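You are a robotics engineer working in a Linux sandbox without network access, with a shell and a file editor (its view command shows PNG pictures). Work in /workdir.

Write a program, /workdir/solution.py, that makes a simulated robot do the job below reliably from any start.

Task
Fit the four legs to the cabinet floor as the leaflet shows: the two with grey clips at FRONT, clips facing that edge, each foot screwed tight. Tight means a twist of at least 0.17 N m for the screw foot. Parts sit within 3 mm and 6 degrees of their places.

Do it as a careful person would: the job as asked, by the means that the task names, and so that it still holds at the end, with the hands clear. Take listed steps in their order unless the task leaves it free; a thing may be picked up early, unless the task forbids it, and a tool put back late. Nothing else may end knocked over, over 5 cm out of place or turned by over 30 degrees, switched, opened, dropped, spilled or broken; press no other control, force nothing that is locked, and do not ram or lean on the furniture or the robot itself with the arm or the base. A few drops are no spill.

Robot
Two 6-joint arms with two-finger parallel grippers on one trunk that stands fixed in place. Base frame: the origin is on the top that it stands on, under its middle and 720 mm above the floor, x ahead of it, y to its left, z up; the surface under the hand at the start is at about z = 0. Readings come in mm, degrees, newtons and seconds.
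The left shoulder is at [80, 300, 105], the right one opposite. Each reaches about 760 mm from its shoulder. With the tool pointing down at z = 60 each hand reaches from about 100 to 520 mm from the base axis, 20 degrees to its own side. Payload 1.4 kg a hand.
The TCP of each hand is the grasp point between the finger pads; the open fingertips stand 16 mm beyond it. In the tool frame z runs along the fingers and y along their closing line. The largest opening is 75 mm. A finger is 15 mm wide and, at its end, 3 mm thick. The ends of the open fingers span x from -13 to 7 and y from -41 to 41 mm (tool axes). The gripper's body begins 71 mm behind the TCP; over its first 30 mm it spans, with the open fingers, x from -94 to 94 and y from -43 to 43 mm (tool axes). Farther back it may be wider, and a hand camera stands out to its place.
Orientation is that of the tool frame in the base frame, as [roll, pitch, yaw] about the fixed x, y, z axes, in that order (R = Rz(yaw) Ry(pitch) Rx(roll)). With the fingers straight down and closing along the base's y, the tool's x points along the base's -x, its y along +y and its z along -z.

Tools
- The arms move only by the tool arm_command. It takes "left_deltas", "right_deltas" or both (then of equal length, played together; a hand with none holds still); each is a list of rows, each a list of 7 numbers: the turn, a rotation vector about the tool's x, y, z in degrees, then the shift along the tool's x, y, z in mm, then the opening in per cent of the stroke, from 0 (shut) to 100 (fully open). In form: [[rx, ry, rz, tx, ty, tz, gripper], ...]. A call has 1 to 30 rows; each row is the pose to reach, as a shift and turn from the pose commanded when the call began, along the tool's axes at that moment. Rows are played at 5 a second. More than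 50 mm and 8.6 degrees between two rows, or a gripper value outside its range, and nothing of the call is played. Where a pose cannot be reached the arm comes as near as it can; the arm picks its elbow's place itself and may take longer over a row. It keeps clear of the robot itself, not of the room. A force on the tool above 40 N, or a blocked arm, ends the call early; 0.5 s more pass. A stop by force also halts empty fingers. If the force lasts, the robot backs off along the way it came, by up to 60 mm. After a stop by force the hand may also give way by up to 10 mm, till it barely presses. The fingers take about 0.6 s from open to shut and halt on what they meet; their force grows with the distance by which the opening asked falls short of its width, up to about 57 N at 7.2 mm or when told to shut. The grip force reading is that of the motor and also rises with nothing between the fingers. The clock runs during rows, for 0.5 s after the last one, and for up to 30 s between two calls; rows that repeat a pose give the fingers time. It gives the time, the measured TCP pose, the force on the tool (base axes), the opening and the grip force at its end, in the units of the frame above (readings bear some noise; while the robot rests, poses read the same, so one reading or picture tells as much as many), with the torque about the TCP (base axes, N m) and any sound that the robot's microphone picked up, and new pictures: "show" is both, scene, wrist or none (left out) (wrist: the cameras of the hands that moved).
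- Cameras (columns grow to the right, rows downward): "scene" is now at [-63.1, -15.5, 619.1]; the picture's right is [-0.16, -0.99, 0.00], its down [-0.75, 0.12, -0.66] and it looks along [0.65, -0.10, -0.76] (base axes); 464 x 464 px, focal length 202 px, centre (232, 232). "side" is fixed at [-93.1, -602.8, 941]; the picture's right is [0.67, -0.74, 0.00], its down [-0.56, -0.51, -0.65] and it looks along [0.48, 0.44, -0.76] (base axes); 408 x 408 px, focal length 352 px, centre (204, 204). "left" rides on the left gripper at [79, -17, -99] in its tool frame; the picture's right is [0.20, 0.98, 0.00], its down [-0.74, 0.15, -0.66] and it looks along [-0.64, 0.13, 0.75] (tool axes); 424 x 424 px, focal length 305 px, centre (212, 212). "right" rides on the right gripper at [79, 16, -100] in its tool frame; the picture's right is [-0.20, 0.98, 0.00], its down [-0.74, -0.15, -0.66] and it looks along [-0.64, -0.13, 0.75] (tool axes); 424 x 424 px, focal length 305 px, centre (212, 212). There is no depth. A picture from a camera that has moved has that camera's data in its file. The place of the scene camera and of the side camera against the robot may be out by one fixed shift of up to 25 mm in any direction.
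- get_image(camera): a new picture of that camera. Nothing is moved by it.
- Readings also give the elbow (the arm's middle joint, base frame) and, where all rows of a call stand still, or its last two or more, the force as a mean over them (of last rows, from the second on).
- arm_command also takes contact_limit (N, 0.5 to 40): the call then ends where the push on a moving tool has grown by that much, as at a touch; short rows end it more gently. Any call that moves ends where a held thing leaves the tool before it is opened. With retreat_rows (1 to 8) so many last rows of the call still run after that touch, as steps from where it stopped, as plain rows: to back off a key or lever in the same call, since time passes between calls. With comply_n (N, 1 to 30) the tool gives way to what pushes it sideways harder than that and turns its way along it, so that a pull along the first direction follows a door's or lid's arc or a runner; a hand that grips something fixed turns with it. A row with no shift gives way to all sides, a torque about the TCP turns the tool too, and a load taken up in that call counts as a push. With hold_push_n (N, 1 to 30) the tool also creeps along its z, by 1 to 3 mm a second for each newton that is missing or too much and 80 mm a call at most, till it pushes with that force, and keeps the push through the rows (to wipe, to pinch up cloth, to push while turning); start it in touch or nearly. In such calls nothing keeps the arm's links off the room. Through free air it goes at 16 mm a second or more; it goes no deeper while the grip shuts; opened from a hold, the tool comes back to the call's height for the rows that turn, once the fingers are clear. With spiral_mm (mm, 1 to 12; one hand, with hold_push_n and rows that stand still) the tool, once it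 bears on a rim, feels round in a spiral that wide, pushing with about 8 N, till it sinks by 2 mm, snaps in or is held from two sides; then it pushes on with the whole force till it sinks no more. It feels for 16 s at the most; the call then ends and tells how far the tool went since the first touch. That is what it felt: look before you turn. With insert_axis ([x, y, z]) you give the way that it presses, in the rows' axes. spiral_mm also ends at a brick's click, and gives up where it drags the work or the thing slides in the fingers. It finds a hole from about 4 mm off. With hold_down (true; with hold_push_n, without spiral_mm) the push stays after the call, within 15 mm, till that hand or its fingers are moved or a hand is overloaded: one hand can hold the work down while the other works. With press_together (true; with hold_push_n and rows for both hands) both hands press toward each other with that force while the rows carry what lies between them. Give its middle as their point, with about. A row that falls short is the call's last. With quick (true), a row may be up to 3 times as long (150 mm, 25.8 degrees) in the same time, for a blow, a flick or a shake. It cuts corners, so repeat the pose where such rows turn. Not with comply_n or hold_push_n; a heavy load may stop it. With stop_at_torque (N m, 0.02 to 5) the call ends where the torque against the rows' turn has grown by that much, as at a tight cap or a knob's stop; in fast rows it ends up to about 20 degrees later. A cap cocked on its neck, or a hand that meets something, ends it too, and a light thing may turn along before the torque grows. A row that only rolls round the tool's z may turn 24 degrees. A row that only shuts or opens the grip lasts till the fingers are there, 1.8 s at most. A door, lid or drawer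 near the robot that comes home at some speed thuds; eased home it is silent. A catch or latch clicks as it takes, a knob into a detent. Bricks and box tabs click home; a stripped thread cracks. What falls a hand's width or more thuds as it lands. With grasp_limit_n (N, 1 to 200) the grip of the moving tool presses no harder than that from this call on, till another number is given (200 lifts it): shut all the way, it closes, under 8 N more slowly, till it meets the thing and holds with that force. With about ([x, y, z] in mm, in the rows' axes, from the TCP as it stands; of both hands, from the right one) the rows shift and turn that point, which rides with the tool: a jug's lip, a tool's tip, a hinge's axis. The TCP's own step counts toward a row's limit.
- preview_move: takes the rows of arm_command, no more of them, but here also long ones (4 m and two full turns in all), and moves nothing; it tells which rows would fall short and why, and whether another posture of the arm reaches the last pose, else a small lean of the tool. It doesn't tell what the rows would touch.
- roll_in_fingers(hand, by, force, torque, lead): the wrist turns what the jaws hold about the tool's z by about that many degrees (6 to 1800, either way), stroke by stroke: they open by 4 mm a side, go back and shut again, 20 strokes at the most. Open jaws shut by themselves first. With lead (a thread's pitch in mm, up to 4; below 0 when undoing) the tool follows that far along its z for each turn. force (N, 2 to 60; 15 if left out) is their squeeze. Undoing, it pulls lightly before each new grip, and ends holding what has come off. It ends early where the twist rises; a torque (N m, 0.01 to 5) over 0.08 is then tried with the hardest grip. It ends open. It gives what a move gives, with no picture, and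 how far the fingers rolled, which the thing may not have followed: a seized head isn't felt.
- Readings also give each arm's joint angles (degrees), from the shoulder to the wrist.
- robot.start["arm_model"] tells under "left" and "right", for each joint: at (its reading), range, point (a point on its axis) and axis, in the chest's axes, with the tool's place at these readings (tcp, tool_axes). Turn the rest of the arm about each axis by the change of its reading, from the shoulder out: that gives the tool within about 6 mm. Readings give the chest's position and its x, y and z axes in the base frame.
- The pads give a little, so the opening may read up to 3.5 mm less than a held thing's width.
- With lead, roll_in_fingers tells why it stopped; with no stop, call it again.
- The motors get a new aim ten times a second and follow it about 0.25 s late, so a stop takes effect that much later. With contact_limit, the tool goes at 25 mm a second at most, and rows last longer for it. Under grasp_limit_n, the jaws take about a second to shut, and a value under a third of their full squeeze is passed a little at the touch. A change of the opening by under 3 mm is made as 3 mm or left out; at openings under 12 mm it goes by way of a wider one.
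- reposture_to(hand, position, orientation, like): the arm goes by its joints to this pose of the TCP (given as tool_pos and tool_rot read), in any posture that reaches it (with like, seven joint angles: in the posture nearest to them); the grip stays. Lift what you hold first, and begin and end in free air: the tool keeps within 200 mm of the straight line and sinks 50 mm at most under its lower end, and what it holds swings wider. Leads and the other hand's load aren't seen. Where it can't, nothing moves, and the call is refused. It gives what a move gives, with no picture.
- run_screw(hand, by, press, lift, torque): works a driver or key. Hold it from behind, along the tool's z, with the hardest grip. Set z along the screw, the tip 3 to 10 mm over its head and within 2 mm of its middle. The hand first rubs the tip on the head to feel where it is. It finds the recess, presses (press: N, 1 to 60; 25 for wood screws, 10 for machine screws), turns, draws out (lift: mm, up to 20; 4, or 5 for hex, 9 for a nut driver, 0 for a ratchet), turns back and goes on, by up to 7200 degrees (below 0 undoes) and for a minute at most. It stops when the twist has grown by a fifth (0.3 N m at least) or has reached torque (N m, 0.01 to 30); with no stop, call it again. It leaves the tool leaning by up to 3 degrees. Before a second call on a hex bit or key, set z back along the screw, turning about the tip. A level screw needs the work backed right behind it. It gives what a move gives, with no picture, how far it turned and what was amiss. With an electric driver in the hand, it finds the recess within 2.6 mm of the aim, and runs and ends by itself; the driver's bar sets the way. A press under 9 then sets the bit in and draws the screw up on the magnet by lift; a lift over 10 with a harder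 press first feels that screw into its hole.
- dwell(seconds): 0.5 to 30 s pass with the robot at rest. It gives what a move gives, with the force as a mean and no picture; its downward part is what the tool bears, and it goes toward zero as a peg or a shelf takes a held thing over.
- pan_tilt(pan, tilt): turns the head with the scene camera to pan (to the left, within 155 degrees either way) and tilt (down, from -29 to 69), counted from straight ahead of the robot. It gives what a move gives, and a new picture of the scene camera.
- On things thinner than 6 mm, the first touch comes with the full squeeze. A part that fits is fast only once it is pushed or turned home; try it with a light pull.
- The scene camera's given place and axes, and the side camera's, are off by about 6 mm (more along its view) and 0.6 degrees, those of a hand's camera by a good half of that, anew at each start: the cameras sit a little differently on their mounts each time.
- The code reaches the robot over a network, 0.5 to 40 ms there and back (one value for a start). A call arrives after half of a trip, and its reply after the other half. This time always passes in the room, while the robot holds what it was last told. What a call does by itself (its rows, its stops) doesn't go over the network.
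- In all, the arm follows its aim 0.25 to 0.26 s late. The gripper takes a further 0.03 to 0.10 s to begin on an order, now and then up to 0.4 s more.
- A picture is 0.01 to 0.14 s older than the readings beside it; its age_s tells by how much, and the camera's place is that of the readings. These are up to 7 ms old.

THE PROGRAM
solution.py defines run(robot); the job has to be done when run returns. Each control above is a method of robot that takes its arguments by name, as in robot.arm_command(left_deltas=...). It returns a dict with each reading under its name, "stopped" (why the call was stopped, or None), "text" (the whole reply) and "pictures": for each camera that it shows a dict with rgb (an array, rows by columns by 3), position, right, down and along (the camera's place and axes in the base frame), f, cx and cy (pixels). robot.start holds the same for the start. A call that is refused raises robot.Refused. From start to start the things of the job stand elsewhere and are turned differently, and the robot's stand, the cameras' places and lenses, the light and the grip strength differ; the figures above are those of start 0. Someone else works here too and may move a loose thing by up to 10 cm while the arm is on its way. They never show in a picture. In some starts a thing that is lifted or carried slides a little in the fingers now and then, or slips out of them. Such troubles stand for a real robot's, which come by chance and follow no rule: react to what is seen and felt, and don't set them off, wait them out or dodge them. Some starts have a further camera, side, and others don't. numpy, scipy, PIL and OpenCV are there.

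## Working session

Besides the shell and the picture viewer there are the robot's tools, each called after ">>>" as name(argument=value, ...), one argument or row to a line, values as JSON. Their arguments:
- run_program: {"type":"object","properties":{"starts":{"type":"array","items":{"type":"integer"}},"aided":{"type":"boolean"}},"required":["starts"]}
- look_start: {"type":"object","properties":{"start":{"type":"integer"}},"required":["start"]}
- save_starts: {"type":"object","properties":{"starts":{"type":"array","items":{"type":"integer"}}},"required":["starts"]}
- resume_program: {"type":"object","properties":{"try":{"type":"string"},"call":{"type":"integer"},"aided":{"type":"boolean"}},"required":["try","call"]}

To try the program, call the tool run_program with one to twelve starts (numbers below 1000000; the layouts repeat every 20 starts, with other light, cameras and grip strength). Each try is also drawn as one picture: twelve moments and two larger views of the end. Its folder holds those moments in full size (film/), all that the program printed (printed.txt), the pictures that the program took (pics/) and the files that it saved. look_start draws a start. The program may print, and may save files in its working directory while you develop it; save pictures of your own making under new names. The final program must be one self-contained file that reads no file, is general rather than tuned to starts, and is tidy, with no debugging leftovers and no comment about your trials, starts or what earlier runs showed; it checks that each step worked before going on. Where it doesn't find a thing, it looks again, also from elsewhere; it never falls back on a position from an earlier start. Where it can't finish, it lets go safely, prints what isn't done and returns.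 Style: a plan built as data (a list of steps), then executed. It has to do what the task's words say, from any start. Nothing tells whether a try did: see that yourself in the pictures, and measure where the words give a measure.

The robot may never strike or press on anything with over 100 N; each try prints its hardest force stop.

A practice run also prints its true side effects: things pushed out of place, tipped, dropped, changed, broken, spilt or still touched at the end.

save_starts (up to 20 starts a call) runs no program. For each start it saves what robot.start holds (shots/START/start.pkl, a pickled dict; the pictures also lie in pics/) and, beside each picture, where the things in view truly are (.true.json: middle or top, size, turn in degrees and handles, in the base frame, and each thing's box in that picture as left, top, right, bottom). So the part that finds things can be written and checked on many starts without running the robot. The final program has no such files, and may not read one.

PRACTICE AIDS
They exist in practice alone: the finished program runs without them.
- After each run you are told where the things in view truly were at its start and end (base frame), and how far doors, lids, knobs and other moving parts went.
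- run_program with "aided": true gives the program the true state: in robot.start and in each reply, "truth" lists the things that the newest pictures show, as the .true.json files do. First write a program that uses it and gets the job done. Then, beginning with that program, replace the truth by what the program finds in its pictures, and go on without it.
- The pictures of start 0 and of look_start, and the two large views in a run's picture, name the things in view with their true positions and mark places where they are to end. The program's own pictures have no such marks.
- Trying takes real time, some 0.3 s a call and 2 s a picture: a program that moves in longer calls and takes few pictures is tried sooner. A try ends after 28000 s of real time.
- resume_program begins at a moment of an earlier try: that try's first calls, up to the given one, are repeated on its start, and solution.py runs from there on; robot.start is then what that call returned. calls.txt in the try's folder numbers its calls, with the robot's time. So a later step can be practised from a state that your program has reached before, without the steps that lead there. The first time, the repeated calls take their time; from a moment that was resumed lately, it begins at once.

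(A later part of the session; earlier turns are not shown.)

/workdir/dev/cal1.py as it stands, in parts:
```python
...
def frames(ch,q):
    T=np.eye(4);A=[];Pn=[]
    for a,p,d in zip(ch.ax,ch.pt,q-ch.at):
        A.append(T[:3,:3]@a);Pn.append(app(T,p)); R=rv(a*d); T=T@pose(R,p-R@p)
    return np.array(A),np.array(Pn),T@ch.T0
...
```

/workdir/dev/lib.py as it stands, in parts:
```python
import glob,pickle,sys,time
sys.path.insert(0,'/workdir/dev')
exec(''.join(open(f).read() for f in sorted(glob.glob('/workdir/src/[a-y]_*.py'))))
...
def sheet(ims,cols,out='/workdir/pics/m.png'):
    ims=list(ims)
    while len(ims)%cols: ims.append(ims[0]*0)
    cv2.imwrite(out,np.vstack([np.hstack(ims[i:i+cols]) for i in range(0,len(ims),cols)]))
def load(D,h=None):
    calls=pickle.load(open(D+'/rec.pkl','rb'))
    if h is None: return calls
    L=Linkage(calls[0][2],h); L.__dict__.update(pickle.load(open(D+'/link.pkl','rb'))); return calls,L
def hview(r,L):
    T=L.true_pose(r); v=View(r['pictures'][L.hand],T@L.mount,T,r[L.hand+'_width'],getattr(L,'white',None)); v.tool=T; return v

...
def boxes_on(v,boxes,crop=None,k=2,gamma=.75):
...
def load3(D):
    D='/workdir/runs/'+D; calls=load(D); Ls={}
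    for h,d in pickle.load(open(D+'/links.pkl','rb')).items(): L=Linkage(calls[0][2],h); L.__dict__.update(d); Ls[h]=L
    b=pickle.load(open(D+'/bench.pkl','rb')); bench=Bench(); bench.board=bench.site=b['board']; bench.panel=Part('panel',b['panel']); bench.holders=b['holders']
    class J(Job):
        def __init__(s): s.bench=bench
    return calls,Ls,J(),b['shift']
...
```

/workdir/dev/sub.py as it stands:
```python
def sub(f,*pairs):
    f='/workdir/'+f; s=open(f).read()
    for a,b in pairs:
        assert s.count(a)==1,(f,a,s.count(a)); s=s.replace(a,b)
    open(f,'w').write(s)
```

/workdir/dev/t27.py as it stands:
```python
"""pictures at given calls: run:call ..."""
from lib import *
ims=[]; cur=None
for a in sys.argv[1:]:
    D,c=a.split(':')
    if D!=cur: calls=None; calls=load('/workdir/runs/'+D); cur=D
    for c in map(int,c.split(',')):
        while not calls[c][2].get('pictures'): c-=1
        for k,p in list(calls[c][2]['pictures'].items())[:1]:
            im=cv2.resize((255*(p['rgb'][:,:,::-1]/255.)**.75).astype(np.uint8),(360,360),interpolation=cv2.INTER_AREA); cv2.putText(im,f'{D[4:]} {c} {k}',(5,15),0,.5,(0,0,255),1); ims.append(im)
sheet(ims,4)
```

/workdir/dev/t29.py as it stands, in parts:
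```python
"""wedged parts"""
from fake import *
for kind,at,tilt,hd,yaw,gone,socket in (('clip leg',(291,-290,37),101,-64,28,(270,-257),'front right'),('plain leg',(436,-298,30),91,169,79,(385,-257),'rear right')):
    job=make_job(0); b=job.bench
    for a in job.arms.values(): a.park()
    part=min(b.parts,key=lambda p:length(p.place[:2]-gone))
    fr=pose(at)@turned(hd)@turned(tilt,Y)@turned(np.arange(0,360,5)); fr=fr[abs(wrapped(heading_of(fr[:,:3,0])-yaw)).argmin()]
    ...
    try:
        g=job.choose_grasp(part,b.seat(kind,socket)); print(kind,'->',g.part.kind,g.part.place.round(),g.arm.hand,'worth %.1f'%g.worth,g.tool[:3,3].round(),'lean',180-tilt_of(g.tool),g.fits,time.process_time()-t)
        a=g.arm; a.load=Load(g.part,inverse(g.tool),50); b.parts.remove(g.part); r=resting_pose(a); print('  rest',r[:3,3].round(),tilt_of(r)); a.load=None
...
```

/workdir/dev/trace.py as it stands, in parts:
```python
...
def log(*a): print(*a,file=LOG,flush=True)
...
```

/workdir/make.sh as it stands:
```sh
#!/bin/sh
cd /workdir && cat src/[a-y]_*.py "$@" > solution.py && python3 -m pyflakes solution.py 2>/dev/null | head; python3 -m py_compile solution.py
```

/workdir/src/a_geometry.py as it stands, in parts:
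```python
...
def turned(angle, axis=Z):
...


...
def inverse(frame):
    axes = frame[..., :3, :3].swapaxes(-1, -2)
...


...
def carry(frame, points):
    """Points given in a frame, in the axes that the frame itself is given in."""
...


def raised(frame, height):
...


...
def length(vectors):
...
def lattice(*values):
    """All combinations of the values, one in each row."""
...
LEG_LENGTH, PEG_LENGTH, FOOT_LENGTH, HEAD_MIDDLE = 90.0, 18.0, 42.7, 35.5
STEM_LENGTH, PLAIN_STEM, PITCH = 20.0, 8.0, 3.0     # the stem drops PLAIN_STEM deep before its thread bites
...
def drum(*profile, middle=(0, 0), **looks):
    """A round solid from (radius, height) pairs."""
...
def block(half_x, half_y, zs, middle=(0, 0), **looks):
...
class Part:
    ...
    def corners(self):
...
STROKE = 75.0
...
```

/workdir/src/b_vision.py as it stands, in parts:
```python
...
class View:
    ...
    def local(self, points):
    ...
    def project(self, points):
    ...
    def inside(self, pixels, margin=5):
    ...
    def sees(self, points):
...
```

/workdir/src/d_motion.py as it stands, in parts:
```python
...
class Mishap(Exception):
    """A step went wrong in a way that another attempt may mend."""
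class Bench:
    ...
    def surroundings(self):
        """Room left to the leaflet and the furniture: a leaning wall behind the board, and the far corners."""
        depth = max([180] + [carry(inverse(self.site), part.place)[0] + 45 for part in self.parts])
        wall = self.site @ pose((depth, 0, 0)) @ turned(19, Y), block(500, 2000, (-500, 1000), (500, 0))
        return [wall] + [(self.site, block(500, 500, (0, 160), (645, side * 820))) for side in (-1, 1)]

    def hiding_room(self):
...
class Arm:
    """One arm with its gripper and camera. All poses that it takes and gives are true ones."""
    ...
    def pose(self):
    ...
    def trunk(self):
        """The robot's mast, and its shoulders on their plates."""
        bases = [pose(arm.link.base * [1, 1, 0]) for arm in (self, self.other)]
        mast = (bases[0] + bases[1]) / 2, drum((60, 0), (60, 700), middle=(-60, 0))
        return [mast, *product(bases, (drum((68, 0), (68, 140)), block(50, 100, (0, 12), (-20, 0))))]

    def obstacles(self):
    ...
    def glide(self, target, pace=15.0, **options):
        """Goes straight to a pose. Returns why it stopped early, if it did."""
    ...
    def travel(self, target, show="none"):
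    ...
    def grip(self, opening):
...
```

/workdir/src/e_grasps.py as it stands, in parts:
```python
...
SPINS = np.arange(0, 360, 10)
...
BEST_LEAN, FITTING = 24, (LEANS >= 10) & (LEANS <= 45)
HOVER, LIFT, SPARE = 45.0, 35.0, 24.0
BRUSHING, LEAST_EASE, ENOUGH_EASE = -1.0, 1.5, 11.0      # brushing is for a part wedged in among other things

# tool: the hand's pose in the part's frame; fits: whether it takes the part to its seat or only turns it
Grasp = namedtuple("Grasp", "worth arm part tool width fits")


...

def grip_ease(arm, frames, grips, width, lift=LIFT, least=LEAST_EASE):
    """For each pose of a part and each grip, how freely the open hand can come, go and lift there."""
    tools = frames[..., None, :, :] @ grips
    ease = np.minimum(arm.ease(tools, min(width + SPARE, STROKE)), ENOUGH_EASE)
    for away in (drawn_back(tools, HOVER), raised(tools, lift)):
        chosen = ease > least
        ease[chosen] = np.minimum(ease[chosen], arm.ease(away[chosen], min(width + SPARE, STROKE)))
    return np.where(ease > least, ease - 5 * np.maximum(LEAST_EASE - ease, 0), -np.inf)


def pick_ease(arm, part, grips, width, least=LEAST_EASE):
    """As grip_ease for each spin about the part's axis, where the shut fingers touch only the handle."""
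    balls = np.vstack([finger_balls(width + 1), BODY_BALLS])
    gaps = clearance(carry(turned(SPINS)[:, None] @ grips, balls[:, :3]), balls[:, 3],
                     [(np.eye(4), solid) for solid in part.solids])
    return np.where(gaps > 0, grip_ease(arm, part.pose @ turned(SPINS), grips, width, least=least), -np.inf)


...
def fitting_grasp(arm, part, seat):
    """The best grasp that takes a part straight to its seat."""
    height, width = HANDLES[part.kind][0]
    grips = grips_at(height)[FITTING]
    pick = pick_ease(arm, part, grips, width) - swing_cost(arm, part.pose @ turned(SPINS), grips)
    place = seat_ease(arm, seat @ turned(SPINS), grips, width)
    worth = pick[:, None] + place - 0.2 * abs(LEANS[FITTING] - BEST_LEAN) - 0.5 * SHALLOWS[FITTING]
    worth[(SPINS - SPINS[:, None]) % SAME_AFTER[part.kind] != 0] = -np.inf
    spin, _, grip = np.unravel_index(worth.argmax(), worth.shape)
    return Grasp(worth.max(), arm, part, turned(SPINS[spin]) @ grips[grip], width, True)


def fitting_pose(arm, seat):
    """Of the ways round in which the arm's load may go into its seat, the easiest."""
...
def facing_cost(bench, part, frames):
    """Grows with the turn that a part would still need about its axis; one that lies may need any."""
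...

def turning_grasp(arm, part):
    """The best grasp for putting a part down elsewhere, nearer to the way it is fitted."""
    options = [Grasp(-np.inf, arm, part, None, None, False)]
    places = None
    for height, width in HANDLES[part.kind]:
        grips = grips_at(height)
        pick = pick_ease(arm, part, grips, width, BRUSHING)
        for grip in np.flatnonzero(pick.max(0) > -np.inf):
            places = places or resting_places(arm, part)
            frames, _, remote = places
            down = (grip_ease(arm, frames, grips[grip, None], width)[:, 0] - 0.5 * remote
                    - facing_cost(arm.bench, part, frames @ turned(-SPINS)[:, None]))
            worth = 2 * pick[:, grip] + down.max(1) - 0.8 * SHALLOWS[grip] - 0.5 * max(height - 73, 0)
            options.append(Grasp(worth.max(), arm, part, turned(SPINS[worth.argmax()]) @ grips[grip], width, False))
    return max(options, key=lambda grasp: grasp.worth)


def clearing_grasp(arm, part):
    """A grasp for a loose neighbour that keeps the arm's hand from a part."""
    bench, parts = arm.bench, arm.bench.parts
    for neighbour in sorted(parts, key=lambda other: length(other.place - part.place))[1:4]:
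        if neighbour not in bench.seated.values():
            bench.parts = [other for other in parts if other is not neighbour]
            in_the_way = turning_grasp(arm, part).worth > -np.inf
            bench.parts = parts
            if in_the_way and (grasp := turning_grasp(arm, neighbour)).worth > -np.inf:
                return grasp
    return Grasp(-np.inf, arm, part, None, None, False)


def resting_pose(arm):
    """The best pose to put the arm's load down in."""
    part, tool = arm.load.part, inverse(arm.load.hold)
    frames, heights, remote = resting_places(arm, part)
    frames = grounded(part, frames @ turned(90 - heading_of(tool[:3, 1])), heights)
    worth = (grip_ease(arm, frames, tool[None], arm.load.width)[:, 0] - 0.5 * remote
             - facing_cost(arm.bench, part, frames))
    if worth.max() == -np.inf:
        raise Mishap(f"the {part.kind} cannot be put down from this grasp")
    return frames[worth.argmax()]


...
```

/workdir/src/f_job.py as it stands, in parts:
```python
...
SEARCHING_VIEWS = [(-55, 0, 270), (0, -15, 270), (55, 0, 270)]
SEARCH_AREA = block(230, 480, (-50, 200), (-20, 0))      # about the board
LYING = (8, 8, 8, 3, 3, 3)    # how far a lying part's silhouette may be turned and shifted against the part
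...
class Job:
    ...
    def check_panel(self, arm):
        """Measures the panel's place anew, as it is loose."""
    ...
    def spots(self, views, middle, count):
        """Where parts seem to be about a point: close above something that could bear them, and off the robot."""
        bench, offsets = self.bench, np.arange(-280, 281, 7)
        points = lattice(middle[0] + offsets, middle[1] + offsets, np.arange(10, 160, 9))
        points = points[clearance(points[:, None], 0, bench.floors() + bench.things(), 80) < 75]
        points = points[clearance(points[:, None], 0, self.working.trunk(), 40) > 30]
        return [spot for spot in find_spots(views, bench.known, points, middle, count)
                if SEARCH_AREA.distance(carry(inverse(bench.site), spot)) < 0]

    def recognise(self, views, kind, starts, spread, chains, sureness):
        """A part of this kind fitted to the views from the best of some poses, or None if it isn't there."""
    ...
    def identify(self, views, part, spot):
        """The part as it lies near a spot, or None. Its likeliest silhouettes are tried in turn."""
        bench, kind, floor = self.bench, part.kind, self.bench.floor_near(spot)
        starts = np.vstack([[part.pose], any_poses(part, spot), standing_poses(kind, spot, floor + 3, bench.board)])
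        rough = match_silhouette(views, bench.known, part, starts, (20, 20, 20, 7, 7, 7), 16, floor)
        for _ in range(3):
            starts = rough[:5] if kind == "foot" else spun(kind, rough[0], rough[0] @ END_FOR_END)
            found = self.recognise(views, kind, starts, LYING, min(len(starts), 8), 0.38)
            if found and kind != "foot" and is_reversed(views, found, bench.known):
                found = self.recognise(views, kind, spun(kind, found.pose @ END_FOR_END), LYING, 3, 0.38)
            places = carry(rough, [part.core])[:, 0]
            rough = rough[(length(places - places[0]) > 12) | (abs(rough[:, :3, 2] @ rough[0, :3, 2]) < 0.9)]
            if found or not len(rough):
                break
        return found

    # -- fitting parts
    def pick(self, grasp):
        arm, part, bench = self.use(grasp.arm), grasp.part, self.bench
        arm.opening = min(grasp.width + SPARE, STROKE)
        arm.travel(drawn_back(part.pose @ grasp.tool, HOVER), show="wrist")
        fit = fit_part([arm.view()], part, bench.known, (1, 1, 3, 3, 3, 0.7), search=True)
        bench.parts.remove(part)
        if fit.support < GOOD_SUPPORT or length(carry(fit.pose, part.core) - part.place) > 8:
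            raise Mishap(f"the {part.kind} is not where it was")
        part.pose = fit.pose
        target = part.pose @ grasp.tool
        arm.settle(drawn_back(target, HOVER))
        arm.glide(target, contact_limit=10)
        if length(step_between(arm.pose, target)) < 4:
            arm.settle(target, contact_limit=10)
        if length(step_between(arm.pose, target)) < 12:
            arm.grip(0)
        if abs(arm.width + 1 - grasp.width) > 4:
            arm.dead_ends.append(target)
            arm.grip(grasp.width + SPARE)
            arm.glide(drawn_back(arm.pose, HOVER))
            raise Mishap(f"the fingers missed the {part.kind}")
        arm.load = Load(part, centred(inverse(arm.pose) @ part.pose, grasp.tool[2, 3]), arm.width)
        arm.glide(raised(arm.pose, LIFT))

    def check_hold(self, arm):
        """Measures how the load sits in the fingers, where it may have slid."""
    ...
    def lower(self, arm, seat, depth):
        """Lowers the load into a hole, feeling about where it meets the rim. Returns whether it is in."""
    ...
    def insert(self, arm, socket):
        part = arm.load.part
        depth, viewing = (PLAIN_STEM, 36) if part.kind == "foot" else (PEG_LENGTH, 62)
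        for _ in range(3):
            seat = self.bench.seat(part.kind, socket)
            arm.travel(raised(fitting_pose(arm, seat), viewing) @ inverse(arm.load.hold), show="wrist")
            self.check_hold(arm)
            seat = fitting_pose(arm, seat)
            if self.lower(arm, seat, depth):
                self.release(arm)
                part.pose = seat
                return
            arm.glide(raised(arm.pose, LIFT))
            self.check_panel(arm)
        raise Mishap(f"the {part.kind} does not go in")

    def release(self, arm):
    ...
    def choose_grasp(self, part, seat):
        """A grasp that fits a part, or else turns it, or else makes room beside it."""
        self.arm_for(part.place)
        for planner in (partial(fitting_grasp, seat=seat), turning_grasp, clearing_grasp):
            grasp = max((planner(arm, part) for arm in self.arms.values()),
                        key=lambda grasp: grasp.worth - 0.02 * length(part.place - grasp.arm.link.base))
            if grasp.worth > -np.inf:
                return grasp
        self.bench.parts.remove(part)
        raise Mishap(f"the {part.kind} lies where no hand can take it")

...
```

View /workdir/pics/m.png

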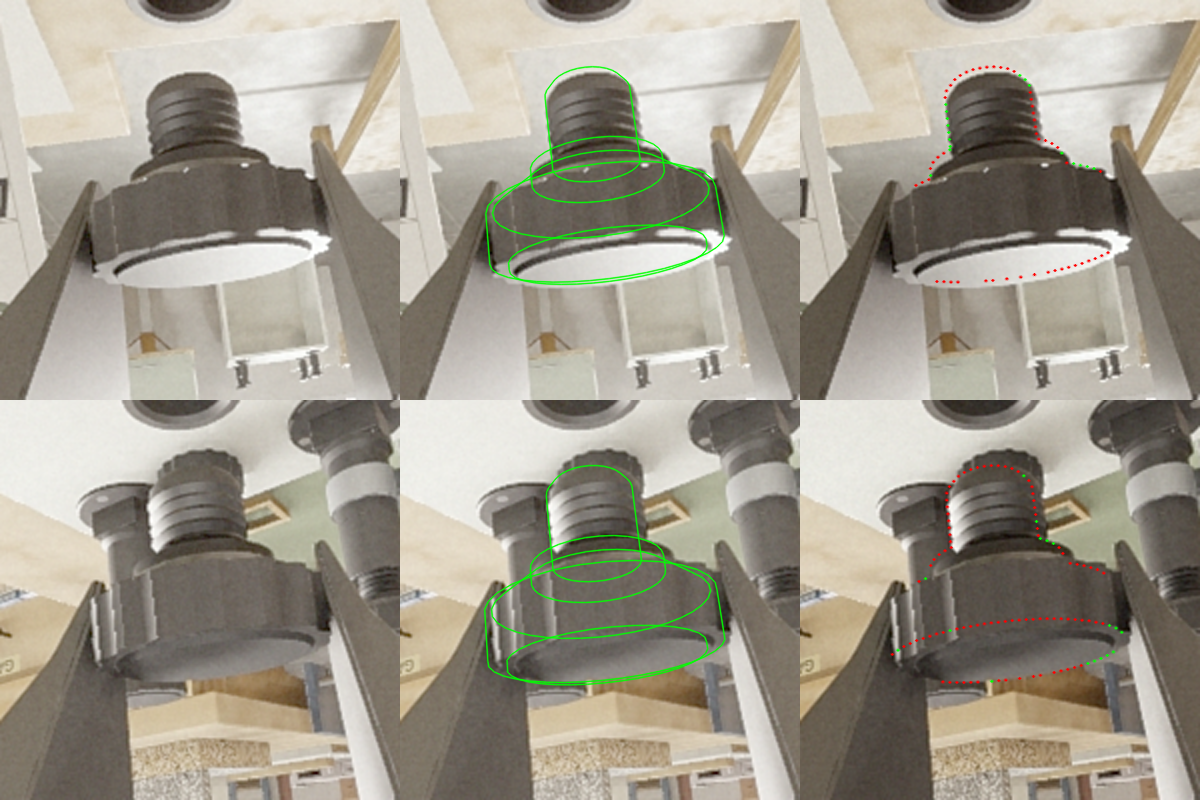

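```bash
cd /workdir && cat > dev/t33.py <<'EOF'
"""grasps and what became of them"""
import re,sys,glob,numpy as np
from collections import Counter
rows=[]
for f in sorted(g for a in sys.argv[1:] for g in glob.glob(f'/workdir/runs/{a}*/log.txt')):
    cur=None
    for l in open(f):
        m=re.match(r'< choose_grasp (.*?) (?:left|right) worth (\S+) at \[(.*?)\] lean (\S+) fits (\w+)',l)
        if m:
            k='foot' if m[1].endswith('foot') else 'leg'; p=np.array(m[3].split(),float); lean=float(m[4])
            hs=(35.5,10) if k=='foot' else (73,81,50); c=np.cos(np.radians(lean)); s=np.sin(np.radians(lean))
            best=min((abs(h+sh*c+sg*2*s-p[2])+abs(np.hypot(*p[:2])-abs(sh*s-sg*2*c)),h,sh) for h in hs for sh in(0,5,10) for sg in(-1,1))
            cur=dict(run=f[14:25],k=k,h=best[1],sh=best[2],lean=lean,fits=m[5],out='ok',worth=float(m[2])); rows.append(cur)
        elif cur and l.startswith('DROP'): cur['out']='forced'; cur=None
        elif cur and l.startswith('MISHAP fit'): cur['out']=' '.join(l.split()[3:])[-28:]; cur=None
        elif cur and l.startswith(('< put_down','< insert')): cur=None
c={}
for r in rows: c.setdefault((r['k'],r['h'],r['sh']),Counter())[re.sub('left|right|.*(?=slipped|pped)','',r['out']) if 'pped' not in r['out'] else 'SLIP']+=1
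for k in sorted(c): print(k,dict(c[k]))
print([(r['run'][2:],r['k'],r['h'],r['sh'],r['lean']) for r in rows if 'out of the' in r['out']])
EOF
python3 dev/t33.py 016 018 019
```

```text
('foot', 10, 10) {'ok': 9, 'fingers missed the foot': 1, 'pose is now the measured one': 3, 'SLIP': 2, ' arm has no clear way': 1}
('foot', 35.5, 0) {'forced': 53, 'ok': 36, 'SLIP': 4, 'foot is not where it was': 8, 'pose is now the measured one': 1, 'foot does not go in': 1, 'ot be fitted from this grasp': 1, 'fingers missed the foot': 1}
('foot', 35.5, 5) {'ok': 16, 'pose is now the measured one': 1, 'foot is not where it was': 1, 'fingers missed the foot': 1}
('foot', 35.5, 10) {'ok': 17, 'foot is not where it was': 4, 'SLIP': 1, 'forced': 1}
('leg', 50, 0) {'ok': 2}
('leg', 50, 10) {'fingers missed the plain leg': 1, 'ok': 10, 'SLIP': 1}
('leg', 73, 0) {'forced': 70, 'ok': 77, 'SLIP': 4, ' leg is not in its place yet': 5}
('leg', 73, 5) {'ok': 10, 'forced': 1, 'fingers missed the clip leg': 1}
('leg', 73, 10) {'SLIP': 3, 'ok': 23, 'clip leg is not where it was': 2, 'lain leg is not where it was': 1, ' arm has no clear way': 1}
('leg', 81, 0) {'fingers missed the clip leg': 1, 'SLIP': 1}
('leg', 81, 5) {'lain leg is not where it was': 1, 'ok': 1}
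('leg', 81, 10) {'ok': 12, 'SLIP': 2, 'fingers missed the clip leg': 1}
[('6_start2/', 'leg', 73, 10, 95.0), ('6_start2/', 'foot', 35.5, 0, 25.0), ('8_start18', 'leg', 73, 0, 25.0), ('8_start18', 'leg', 73, 10, 45.0), ('8_start2/', 'leg', 73, 0, 25.0), ('8_start2/', 'leg', 50, 10, 115.0), ('8_start3/', 'leg', 73, 0, 25.0), ('8_start3/', 'leg', 81, 10, 55.0), ('9_start1/', 'leg', 73, 0, 25.0), ('9_start1/', 'foot', 35.5, 0, 35.0), ('9_start1/', 'foot', 10, 10, 125.0), ('9_start1/', 'foot', 35.5, 10, 35.0), ('9_start12', 'foot', 35.5, 0, 25.0), ('9_start16', 'foot', 35.5, 0, 25.0), ('9_start5/', 'leg', 81, 10, 85.0), ('9_start5/', 'leg', 81, 0, 45.0), ('9_start5/', 'leg', 73, 10, 105.0)]
```

```bash
cd /workdir && python3 - <<'EOF'
import json,glob
for n in range(20):
    for f in sorted(glob.glob(f'shots/{n}/pics/*.true.json')):
        d=json.load(open(f)); d=d if isinstance(d,list) else [v for v in d.values() if isinstance(v,list)][0]
        t=[t for t in d if isinstance(t,dict) and 'leaflet' in t.get('name','')]
        if t: print(n,{k:v for k,v in t[0].items() if k not in('name','box')}); break
EOF
cd dev && cat > t34.py <<'EOF'
from lib import *
calls,Ls,job,shift=load3('019_start5'); ims=[]
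for i,(n,kw,r) in enumerate(calls):
    if i and 'right' in r.get('pictures',{}) and 'right_tool_rot' in r:
        v=hview(r,Ls['right'])
        if v.sees(np.array([470.,-416,0])-shift) and length(v.local(np.array([470.,-416,0])-shift))<300 and len(ims)<3 and i>70:
            ims.append(boxes_on(v,[lattice((470,505),(-560,-300),(0,1))-shift,lattice((545,546),(-560,-300),(0,1))-shift],k=1))
sheet(ims,3)
EOF
python3 t34.py
```

```text
0 {'centre': [589.0, -454.0, 133.0], 'size': [420.0, 193.0, 265.0], 'yaw': -87.0, 'tilt': 0, 'foot_top_z': [0.0, 265.0]}
1 {'centre': [574.0, -504.0, 133.0], 'size': [420.0, 193.0, 265.0], 'yaw': -90.0, 'tilt': 0, 'foot_top_z': [0.0, 265.0]}
2 {'centre': [586.0, -453.0, 133.0], 'size': [420.0, 193.0, 265.0], 'yaw': -89.0, 'tilt': 0, 'foot_top_z': [0.0, 265.0]}
3 {'centre': [599.0, -436.0, 133.0], 'size': [420.0, 193.0, 265.0], 'yaw': -93.0, 'tilt': 0, 'foot_top_z': [0.0, 265.0]}
4 {'centre': [587.0, -455.0, 133.0], 'size': [420.0, 193.0, 265.0], 'yaw': -93.0, 'tilt': 0, 'foot_top_z': [0.0, 265.0]}
5 {'centre': [597.0, -438.0, 133.0], 'size': [420.0, 193.0, 265.0], 'yaw': -93.0, 'tilt': 0, 'foot_top_z': [0.0, 265.0]}
6 {'centre': [594.0, -456.0, 133.0], 'size': [420.0, 193.0, 265.0], 'yaw': -92.0, 'tilt': 0, 'foot_top_z': [0.0, 265.0]}
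7 {'centre': [596.0, -444.0, 133.0], 'size': [420.0, 193.0, 265.0], 'yaw': -90.0, 'tilt': 0, 'foot_top_z': [0.0, 265.0]}
8 {'centre': [597.0, -451.0, 133.0], 'size': [420.0, 193.0, 265.0], 'yaw': -87.0, 'tilt': 0, 'foot_top_z': [0.0, 265.0]}
9 {'centre': [593.0, -454.0, 133.0], 'size': [420.0, 193.0, 265.0], 'yaw': -89.0, 'tilt': 0, 'foot_top_z': [0.0, 265.0]}
10 {'centre': [592.0, -452.0, 133.0], 'size': [420.0, 193.0, 265.0], 'yaw': -95.0, 'tilt': 0, 'foot_top_z': [0.0, 265.0]}
11 {'centre': [576.0, -449.0, 133.0], 'size': [420.0, 193.0, 265.0], 'yaw': -91.0, 'tilt': 0, 'foot_top_z': [0.0, 265.0]}
12 {'centre': [600.0, -441.0, 133.0], 'size': [420.0, 193.0, 265.0], 'yaw': -94.0, 'tilt': 0, 'foot_top_z': [0.0, 265.0]}
13 {'centre': [612.0, -439.0, 133.0], 'size': [420.0, 193.0, 265.0], 'yaw': -90.0, 'tilt': 0, 'foot_top_z': [0.0, 265.0]}
14 {'centre': [597.0, -462.0, 133.0], 'size': [420.0, 193.0, 265.0], 'yaw': -88.0, 'tilt': 0, 'foot_top_z': [0.0, 265.0]}
15 {'centre': [613.0, -450.0, 133.0], 'size': [420.0, 193.0, 265.0], 'yaw': -91.0, 'tilt': 0, 'foot_top_z': [0.0, 265.0]}
16 {'centre': [590.0, -435.0, 133.0], 'size': [420.0, 193.0, 265.0], 'yaw': -90.0, 'tilt': 0, 'foot_top_z': [0.0, 265.0]}
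17 {'centre': [604.0, -438.0, 133.0], 'size': [420.0, 193.0, 265.0], 'yaw': -94.0, 'tilt': 0, 'foot_top_z': [0.0, 265.0]}
18 {'centre': [593.0, -435.0, 133.0], 'size': [420.0, 193.0, 265.0], 'yaw': -95.0, 'tilt': 0, 'foot_top_z': [0.0, 265.0]}
19 {'centre': [598.0, -458.0, 133.0], 'size': [420.0, 193.0, 265.0], 'yaw': -88.0, 'tilt': 0, 'foot_top_z': [0.0, 265.0]}
```

View /workdir/pics/m.png

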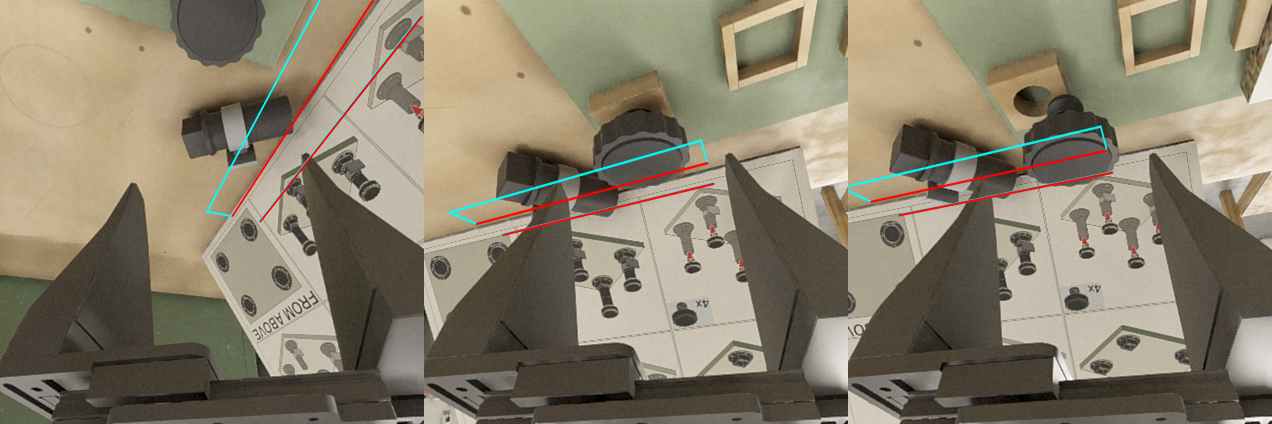

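```bash
cd /workdir && cat > /tmp/e2.py <<'EOF'
import sys; sys.path.insert(0,'/workdir/dev')
from sub import sub
sub('src/d_motion.py',
('''        """Room left to the leaflet and the furniture: a leaning wall behind the board, and the far corners."""
        depth = max([180] + [carry(inverse(self.site), part.place)[0] + 45 for part in self.parts])
        wall = self.site @ pose((depth, 0, 0)) @ turned(19, Y), block(500, 2000, (-500, 1000), (500, 0))
        return [wall] + [(self.site, block(500, 500, (0, 160), (645, side * 820))) for side in (-1, 1)]
''','''        """Room that is left to the leaflet, the next bench and whatever else is behind the work."""
        depth = max([180] + [carry(inverse(self.site), part.place)[0] + 45 for part in self.parts])
        near, far = (self.site @ pose((x, 0, 0)) @ turned(19, Y) for x in (180, depth))
        return [(near, block(500, 500, (-500, 1000), (500, -630))), (far, block(500, 2000, (-500, 1000), (500, 0))),
                (self.site, block(500, 500, (0, 160), (645, 820)))]
'''))
sub('src/e_grasps.py',
('''HOVER, LIFT, SPARE = 45.0, 35.0, 24.0
''','''HOVER, LIFT = 45.0, 35.0
SPARE, LEAST_SPARE = 24.0, 11.0      # how much wider than a part the fingers open
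'''),
('"worth arm part tool width fits")\n','"worth arm part tool width spare fits", defaults=(None, None, SPARE, False))\n'),
('''def grip_ease(arm, frames, grips, width, lift=LIFT, least=LEAST_EASE):''','''def grip_ease(arm, frames, grips, width, lift=LIFT, least=LEAST_EASE, spare=SPARE):'''),
('''    tools = frames[..., None, :, :] @ grips
    ease = np.minimum(arm.ease(tools, min(width + SPARE, STROKE)), ENOUGH_EASE)
''','''    tools, opening = frames[..., None, :, :] @ grips, min(width + spare, STROKE)
    ease = np.minimum(arm.ease(tools, opening), ENOUGH_EASE)
'''),
('arm.ease(away[chosen], min(width + SPARE, STROKE)))','arm.ease(away[chosen], opening))'),
('def pick_ease(arm, part, grips, width, least=LEAST_EASE):','def pick_ease(arm, part, grips, width, **options):'),
('grips, width, least=least), -np.inf)','grips, width, **options), -np.inf)'),
('turned(SPINS[spin]) @ grips[grip], width, True)','turned(SPINS[spin]) @ grips[grip], width, fits=True)'),
('def turning_grasp(arm, part):','def turning_grasp(arm, part, spare=SPARE):'),
('options = [Grasp(-np.inf, arm, part, None, None, False)]','options = [Grasp(-np.inf, arm, part)]'),
('pick_ease(arm, part, grips, width, BRUSHING)','pick_ease(arm, part, grips, width, least=BRUSHING, spare=spare)'),
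('@ grips[grip], width, False))','@ grips[grip], width, spare))'),
('in_the_way = turning_grasp(arm, part).worth','in_the_way = turning_grasp(arm, part, LEAST_SPARE).worth'),
('    return Grasp(-np.inf, arm, part, None, None, False)\n','    return Grasp(-np.inf, arm, part)\n'),
('''    """The best pose to put the arm's load down in."""
''','''    """The best pose to put the arm's load down in, or failing that to let it go in just above the floor."""
'''),
('''    worth = (grip_ease(arm, frames, tool[None], arm.load.width)[:, 0] - 0.5 * remote
             - facing_cost(arm.bench, part, frames))
    if worth.max() == -np.inf:
        raise Mishap(f"the {part.kind} cannot be put down from this grasp")
    return frames[worth.argmax()]
''','''    cost = 0.5 * remote + facing_cost(arm.bench, part, frames)
    for gap in (0, 6, 12, 24):
        worth = grip_ease(arm, raised(frames, gap), tool[None], arm.load.width)[:, 0] - cost
        if worth.max() > -np.inf:
            return raised(frames[worth.argmax()], gap)
    raise Mishap(f"the {part.kind} cannot be put down from this grasp")
'''))
sub('src/f_job.py',
('arm.opening = min(grasp.width + SPARE, STROKE)','arm.opening = min(grasp.width + grasp.spare, STROKE)'),
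('arm.grip(grasp.width + SPARE)','arm.grip(grasp.width + grasp.spare)'),
('''        for planner in (partial(fitting_grasp, seat=seat), turning_grasp, clearing_grasp):
''','''        for planner in (partial(fitting_grasp, seat=seat), turning_grasp, partial(turning_grasp, spare=LEAST_SPARE),
                        clearing_grasp):
'''),
('''        part = arm.load.part
        depth, viewing = (PLAIN_STEM, 36) if part.kind == "foot" else (PEG_LENGTH, 62)
        for _ in range(3):
            seat = self.bench.seat(part.kind, socket)
            arm.travel(raised(fitting_pose(arm, seat), viewing) @ inverse(arm.load.hold), show="wrist")
            self.check_hold(arm)
            seat = fitting_pose(arm, seat)
            if self.lower(arm, seat, depth):
                self.release(arm)
                part.pose = seat
                return
            arm.glide(raised(arm.pose, LIFT))
            self.check_panel(arm)
        raise Mishap(f"the {part.kind} does not go in")
''','''        """Puts the load into its seat. As glare can mislead the camera, one attempt goes by the grasp alone."""
        as_gripped, part = arm.load, arm.load.part
        depth, viewing = (PLAIN_STEM, 36) if part.kind == "foot" else (PEG_LENGTH, 62)
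        for by_sight in (True, False, True):
            seat = fitting_pose(arm, self.bench.seat(part.kind, socket))
            arm.travel(raised(seat, viewing) @ inverse(arm.load.hold), show="wrist")
            if by_sight:
                self.check_hold(arm)
            if arm.ease(seat @ inverse(arm.load.hold), arm.width) > 0 and self.lower(arm, seat, depth):
                self.release(arm)
                part.pose = seat
                return
            arm.glide(raised(arm.pose, LIFT))
            self.check_panel(arm)
            arm.load = as_gripped
        raise Mishap(f"the {part.kind} does not go in")
'''))
EOF
python3 /tmp/e2.py; grep -n "def fitting_pose" -A9 src/e_grasps.py
```

```text
65:def fitting_pose(arm, seat):
66-    """Of the ways round in which the arm's load may go into its seat, the easiest."""
67-    part, hold, width = arm.load
68-    seats = seat @ turned(np.arange(0, 360, SAME_AFTER[part.kind]))
69-    worth = seat_ease(arm, seats, inverse(hold)[None], width)[:, 0]
70-    if worth.max() == -np.inf:
71-        raise Mishap(f"the {part.kind} cannot be fitted from this grasp")
72-    return seats[worth.argmax()]
73-
74-
```

```bash
cd /workdir && cat > /tmp/e3.py <<'EOF'
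import sys; sys.path.insert(0,'/workdir/dev')
from sub import sub
sub('src/f_job.py',
('''            seat = fitting_pose(arm, self.bench.seat(part.kind, socket))
            arm.travel(raised(seat, viewing) @ inverse(arm.load.hold), show="wrist")
            if by_sight:
                self.check_hold(arm)
            if arm.ease(seat @ inverse(arm.load.hold), arm.width) > 0 and self.lower(arm, seat, depth):
''','''            seat = self.bench.seat(part.kind, socket)
            arm.travel(raised(fitting_pose(arm, seat), viewing) @ inverse(arm.load.hold), show="wrist")
            if by_sight:
                self.check_hold(arm)
            seat = fitting_pose(arm, seat)
            if self.lower(arm, seat, depth):
'''))
EOF
python3 /tmp/e3.py; ./make.sh; cd dev; export OMP_NUM_THREADS=1 OPENBLAS_NUM_THREADS=1; sed -i "s/for kind,at,tilt,hd,yaw,gone,socket in (/for kind,at,tilt,hd,yaw,gone,socket in (('clip leg',(314,87,33),86,-6,-95,(350,108),'front left'),('clip leg',(451,-416,19),90,20,-73,(270,-257),'front right'),/; s/g.fits,time/g.fits,g.spare,time/" t29.py; python3 t29.py; awk '/fit the plain leg at the rear left/{f=1} f' ../runs/019_start0/log.txt | grep "^DROP\|< spots\|^  [0-9]* [lr] t\|< recognise" | awk '/^  [0-9]/{c=$1" "$2; next} {print c,$0}' | head -30 | cut -c1-170
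```

```text
clip leg -> plain leg [425. 108.  57.] left worth 38.0 [ 1.  1. 74.] lean 34.99999999999997 False 24.0 7.590389788
  rest [146.  45.   0.] 0.0
  then clip leg [314.  82.  32.] left worth -40.5 [ -3. -10.  80.] lean 84.99999999999999 False
clip leg -> clip leg [ 451. -416.   24.] right worth -5.4 [ 7. -1. 74.] lean 125.0 False 24.0 1.8533185989999996
  rest [ 312. -396.   31.] 90.0
  then clip leg [ 451. -416.   24.] right worth -5.4 [ 7. -1. 74.] lean 125.0 False
clip leg -> clip leg [ 295. -288.   36.] right worth -22.2 [ 0. 10. 80.] lean 84.99999999999999 False 11.0 3.197614495999998
  rest [ 324. -406.   20.] 90.0
  then clip leg [ 295. -288.   36.] right worth -22.2 [ 0. 10. 80.] lean 84.99999999999999 False
plain leg -> foot [ 400. -330.   41.] right worth 37.3 [-1. -2. 35.] lean 25.000000000000085 False 24.0 8.222986448999997
  rest [ 313. -427.    7.] 58.00000000000001
  then plain leg [ 436. -298.   30.] right worth -5.9 [  2. -10.  53.] lean 84.99999999999999 False
144 l DROP plain leg at [419.8 125.6 122.1] tilt 1 axis hd -17 yaw -0.6 row 2 of 6
151 l < spots 4 [[420.0, 146.0, 37.0], [455.0, 160.0, 10.0], [392.0, 167.0, 82.0], [434.0, 188.0, 55.0]] cpu 0.7
151 l < recognise plain leg 6 plain leg at [421.8 159.7  46.6] tilt 54 axis hd 88 yaw -2.4 cpu 1.3
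168 l < spots 4 [[252.0, 216.0, 28.0], [294.0, 230.0, 19.0], [273.0, 181.0, 10.0], [273.0, 244.0, 82.0]] cpu 0.6
168 l < recognise plain leg 6 None cpu 1.3
168 l < recognise plain leg 6 None cpu 1.3
168 l < recognise plain leg 6 None cpu 1.3
168 l < recognise plain leg 6 None cpu 1.4
168 l < recognise plain leg 6 None cpu 1.2
168 l < recognise plain leg 6 None cpu 1.3
168 l < recognise plain leg 6 None cpu 1.6
168 l < recognise plain leg 6 None cpu 1.2
168 l < recognise plain leg 6 None cpu 1.2
171 l < spots 4 [[287.0, 230.0, 28.0], [252.0, 209.0, 28.0], [259.0, 244.0, 82.0], [224.0, 223.0, 82.0]] cpu 0.6
171 l < recognise plain leg 6 None cpu 1.2
171 l < recognise plain leg 6 None cpu 1.4
171 l < recognise plain leg 6 None cpu 1.4
171 l < recognise plain leg 6 None cpu 1.1
171 l < recognise plain leg 6 None cpu 1.5
171 l < recognise plain leg 6 None cpu 1.6
171 l < recognise plain leg 6 None cpu 1.4
171 l < recognise plain leg 6 None cpu 0.9
171 l < recognise plain leg 6 None cpu 1.1
171 l < recognise plain leg 6 None cpu 1.0
171 l < recognise plain leg 6 None cpu 1.1
171 l < recognise plain leg 6 None cpu 1.0
173 l < spots 4 [[273.0, 209.0, 10.0], [238.0, 223.0, 37.0], [203.0, 237.0, 73.0], [315.0, 223.0, 10.0]] cpu 0.6
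173 l < recognise plain leg 6 None cpu 0.9
173 l < recognise plain leg 6 None cpu 0.9
173 l < recognise plain leg 6 None cpu 0.9
```

```bash
cd /workdir/dev; export OMP_NUM_THREADS=1; python3 t27.py 019_start0:166,167,168,171
```

```text
(no output)
```

View /workdir/pics/m.png

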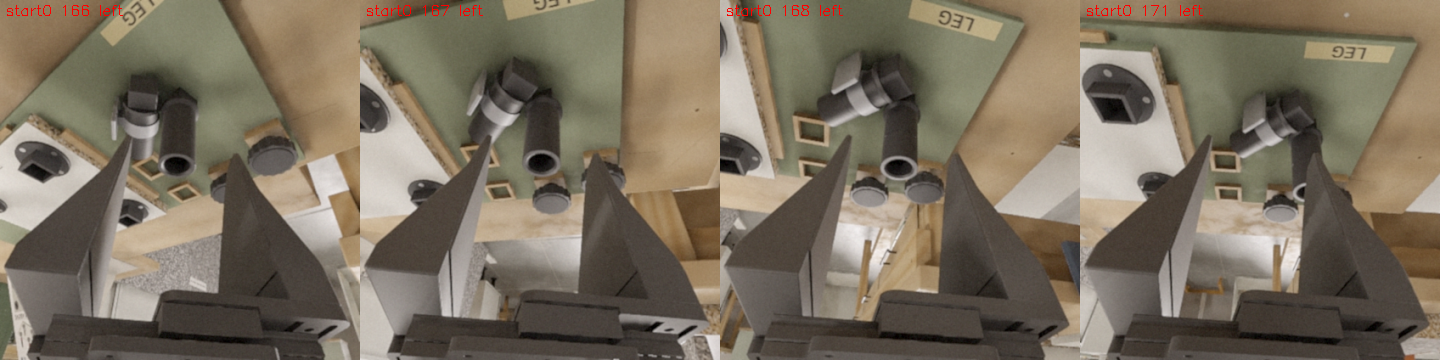

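```bash
cd /workdir && cat > /tmp/e4.py <<'EOF'
import sys; sys.path.insert(0,'/workdir/dev')
from sub import sub
sub('src/f_job.py',
('''        """The part as it lies near a spot, or None. Its likeliest silhouettes are tried in turn."""
''','''        """The part as it lies near a spot, or None. Its likeliest silhouettes are tried, then its last pose."""
'''),
('''            if found or not len(rough):
                break
        return found
''','''            if found or not len(rough):
                break
        return found or self.recognise(views, kind, part.pose[None], LYING, 1, 0.5)
'''),
('SEARCH_AREA = block(230, 480, (-50, 200), (-20, 0))','SEARCH_AREA = block(270, 500, (-50, 200), (-40, 0))'),
('self.working.trunk(), 40) > 30]','self.working.trunk(), 30) > 25]'))
sub('src/d_motion.py',
('''        mast = (bases[0] + bases[1]) / 2, drum((60, 0), (60, 700), middle=(-60, 0))
        return [mast, *product(bases, (drum((68, 0), (68, 140)), block(50, 100, (0, 12), (-20, 0))))]
''','''        mast = (bases[0] + bases[1]) / 2 @ pose(-60 * X)
        return [(mast, drum((55, 0), (55, 50))), (mast, drum((35, 0), (35, 700))),
                *product(bases, (drum((68, 0), (68, 140)), block(50, 100, (0, 12), (-20, 0))))]
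'''))
EOF
python3 /tmp/e4.py; ./make.sh; cd dev; export OMP_NUM_THREADS=1; cat > t35.py <<'EOF'
from lib import *
calls,Ls,job,shift=load3('019_start19'); ims=[]; a=Arm.__new__(Arm); a.other=Arm.__new__(Arm); a.link=Ls['left']; a.other.link=Ls['right']; print(a.link.base,a.other.link.base,shift)
c=[]
for i,(n,kw,r) in enumerate(calls):
    for h in Ls:
        if i and h in r.get('pictures',{}) and 'right_tool_rot' in r:
            v=hview(r,Ls[h]); p=np.array([20.,-20,20])-shift
            if v.sees(p) and v.inside(v.project(p),50): c.append((length(v.local(p)),i,v))
for d,i,v in sorted(c,key=lambda x:x[0])[:40:14]:
    im=(255*(v.rgb[:,:,::-1]/255.)**.75).astype(np.uint8)
    for fr,s in a.trunk():
        for part in np.array_split(carry(fr,s.corners),2):
            if part[:,2].max()<200 and v.local(part)[:,2].min()>30: cv2.polylines(im,[v.project(part).astype(np.int32)],True,(0,0,255),1,cv2.LINE_AA)
    ims.append(im)
sheet(ims,3)
EOF
python3 t35.py
```

```text
[ 58.96 296.52  62.92] [  42.81 -300.34   62.39] [8. 5. 0.]
```

View /workdir/pics/m.png

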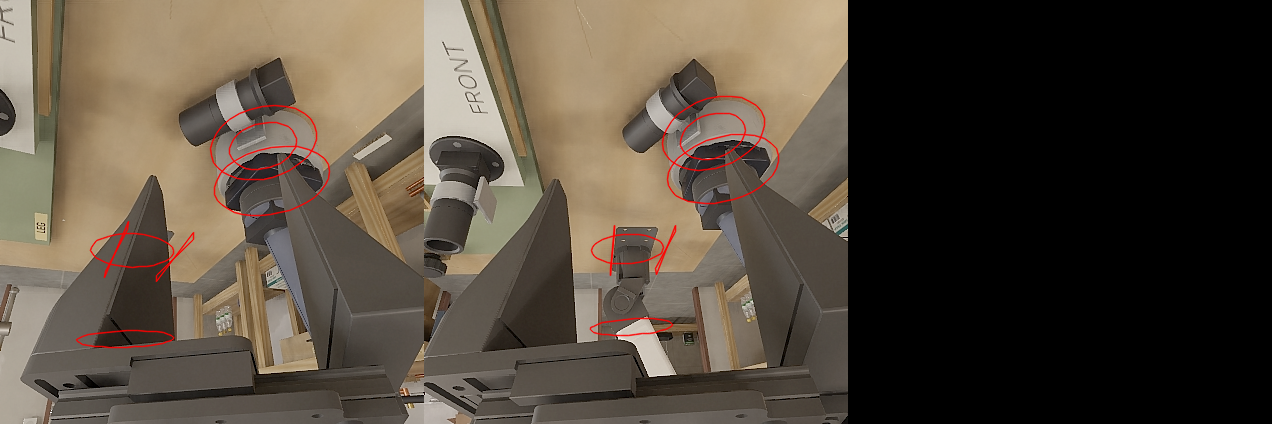

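```bash
cd /workdir && ./make.sh dev/trace.py && awk 'length>120' src/*.py | wc -l
```

```text
0
```

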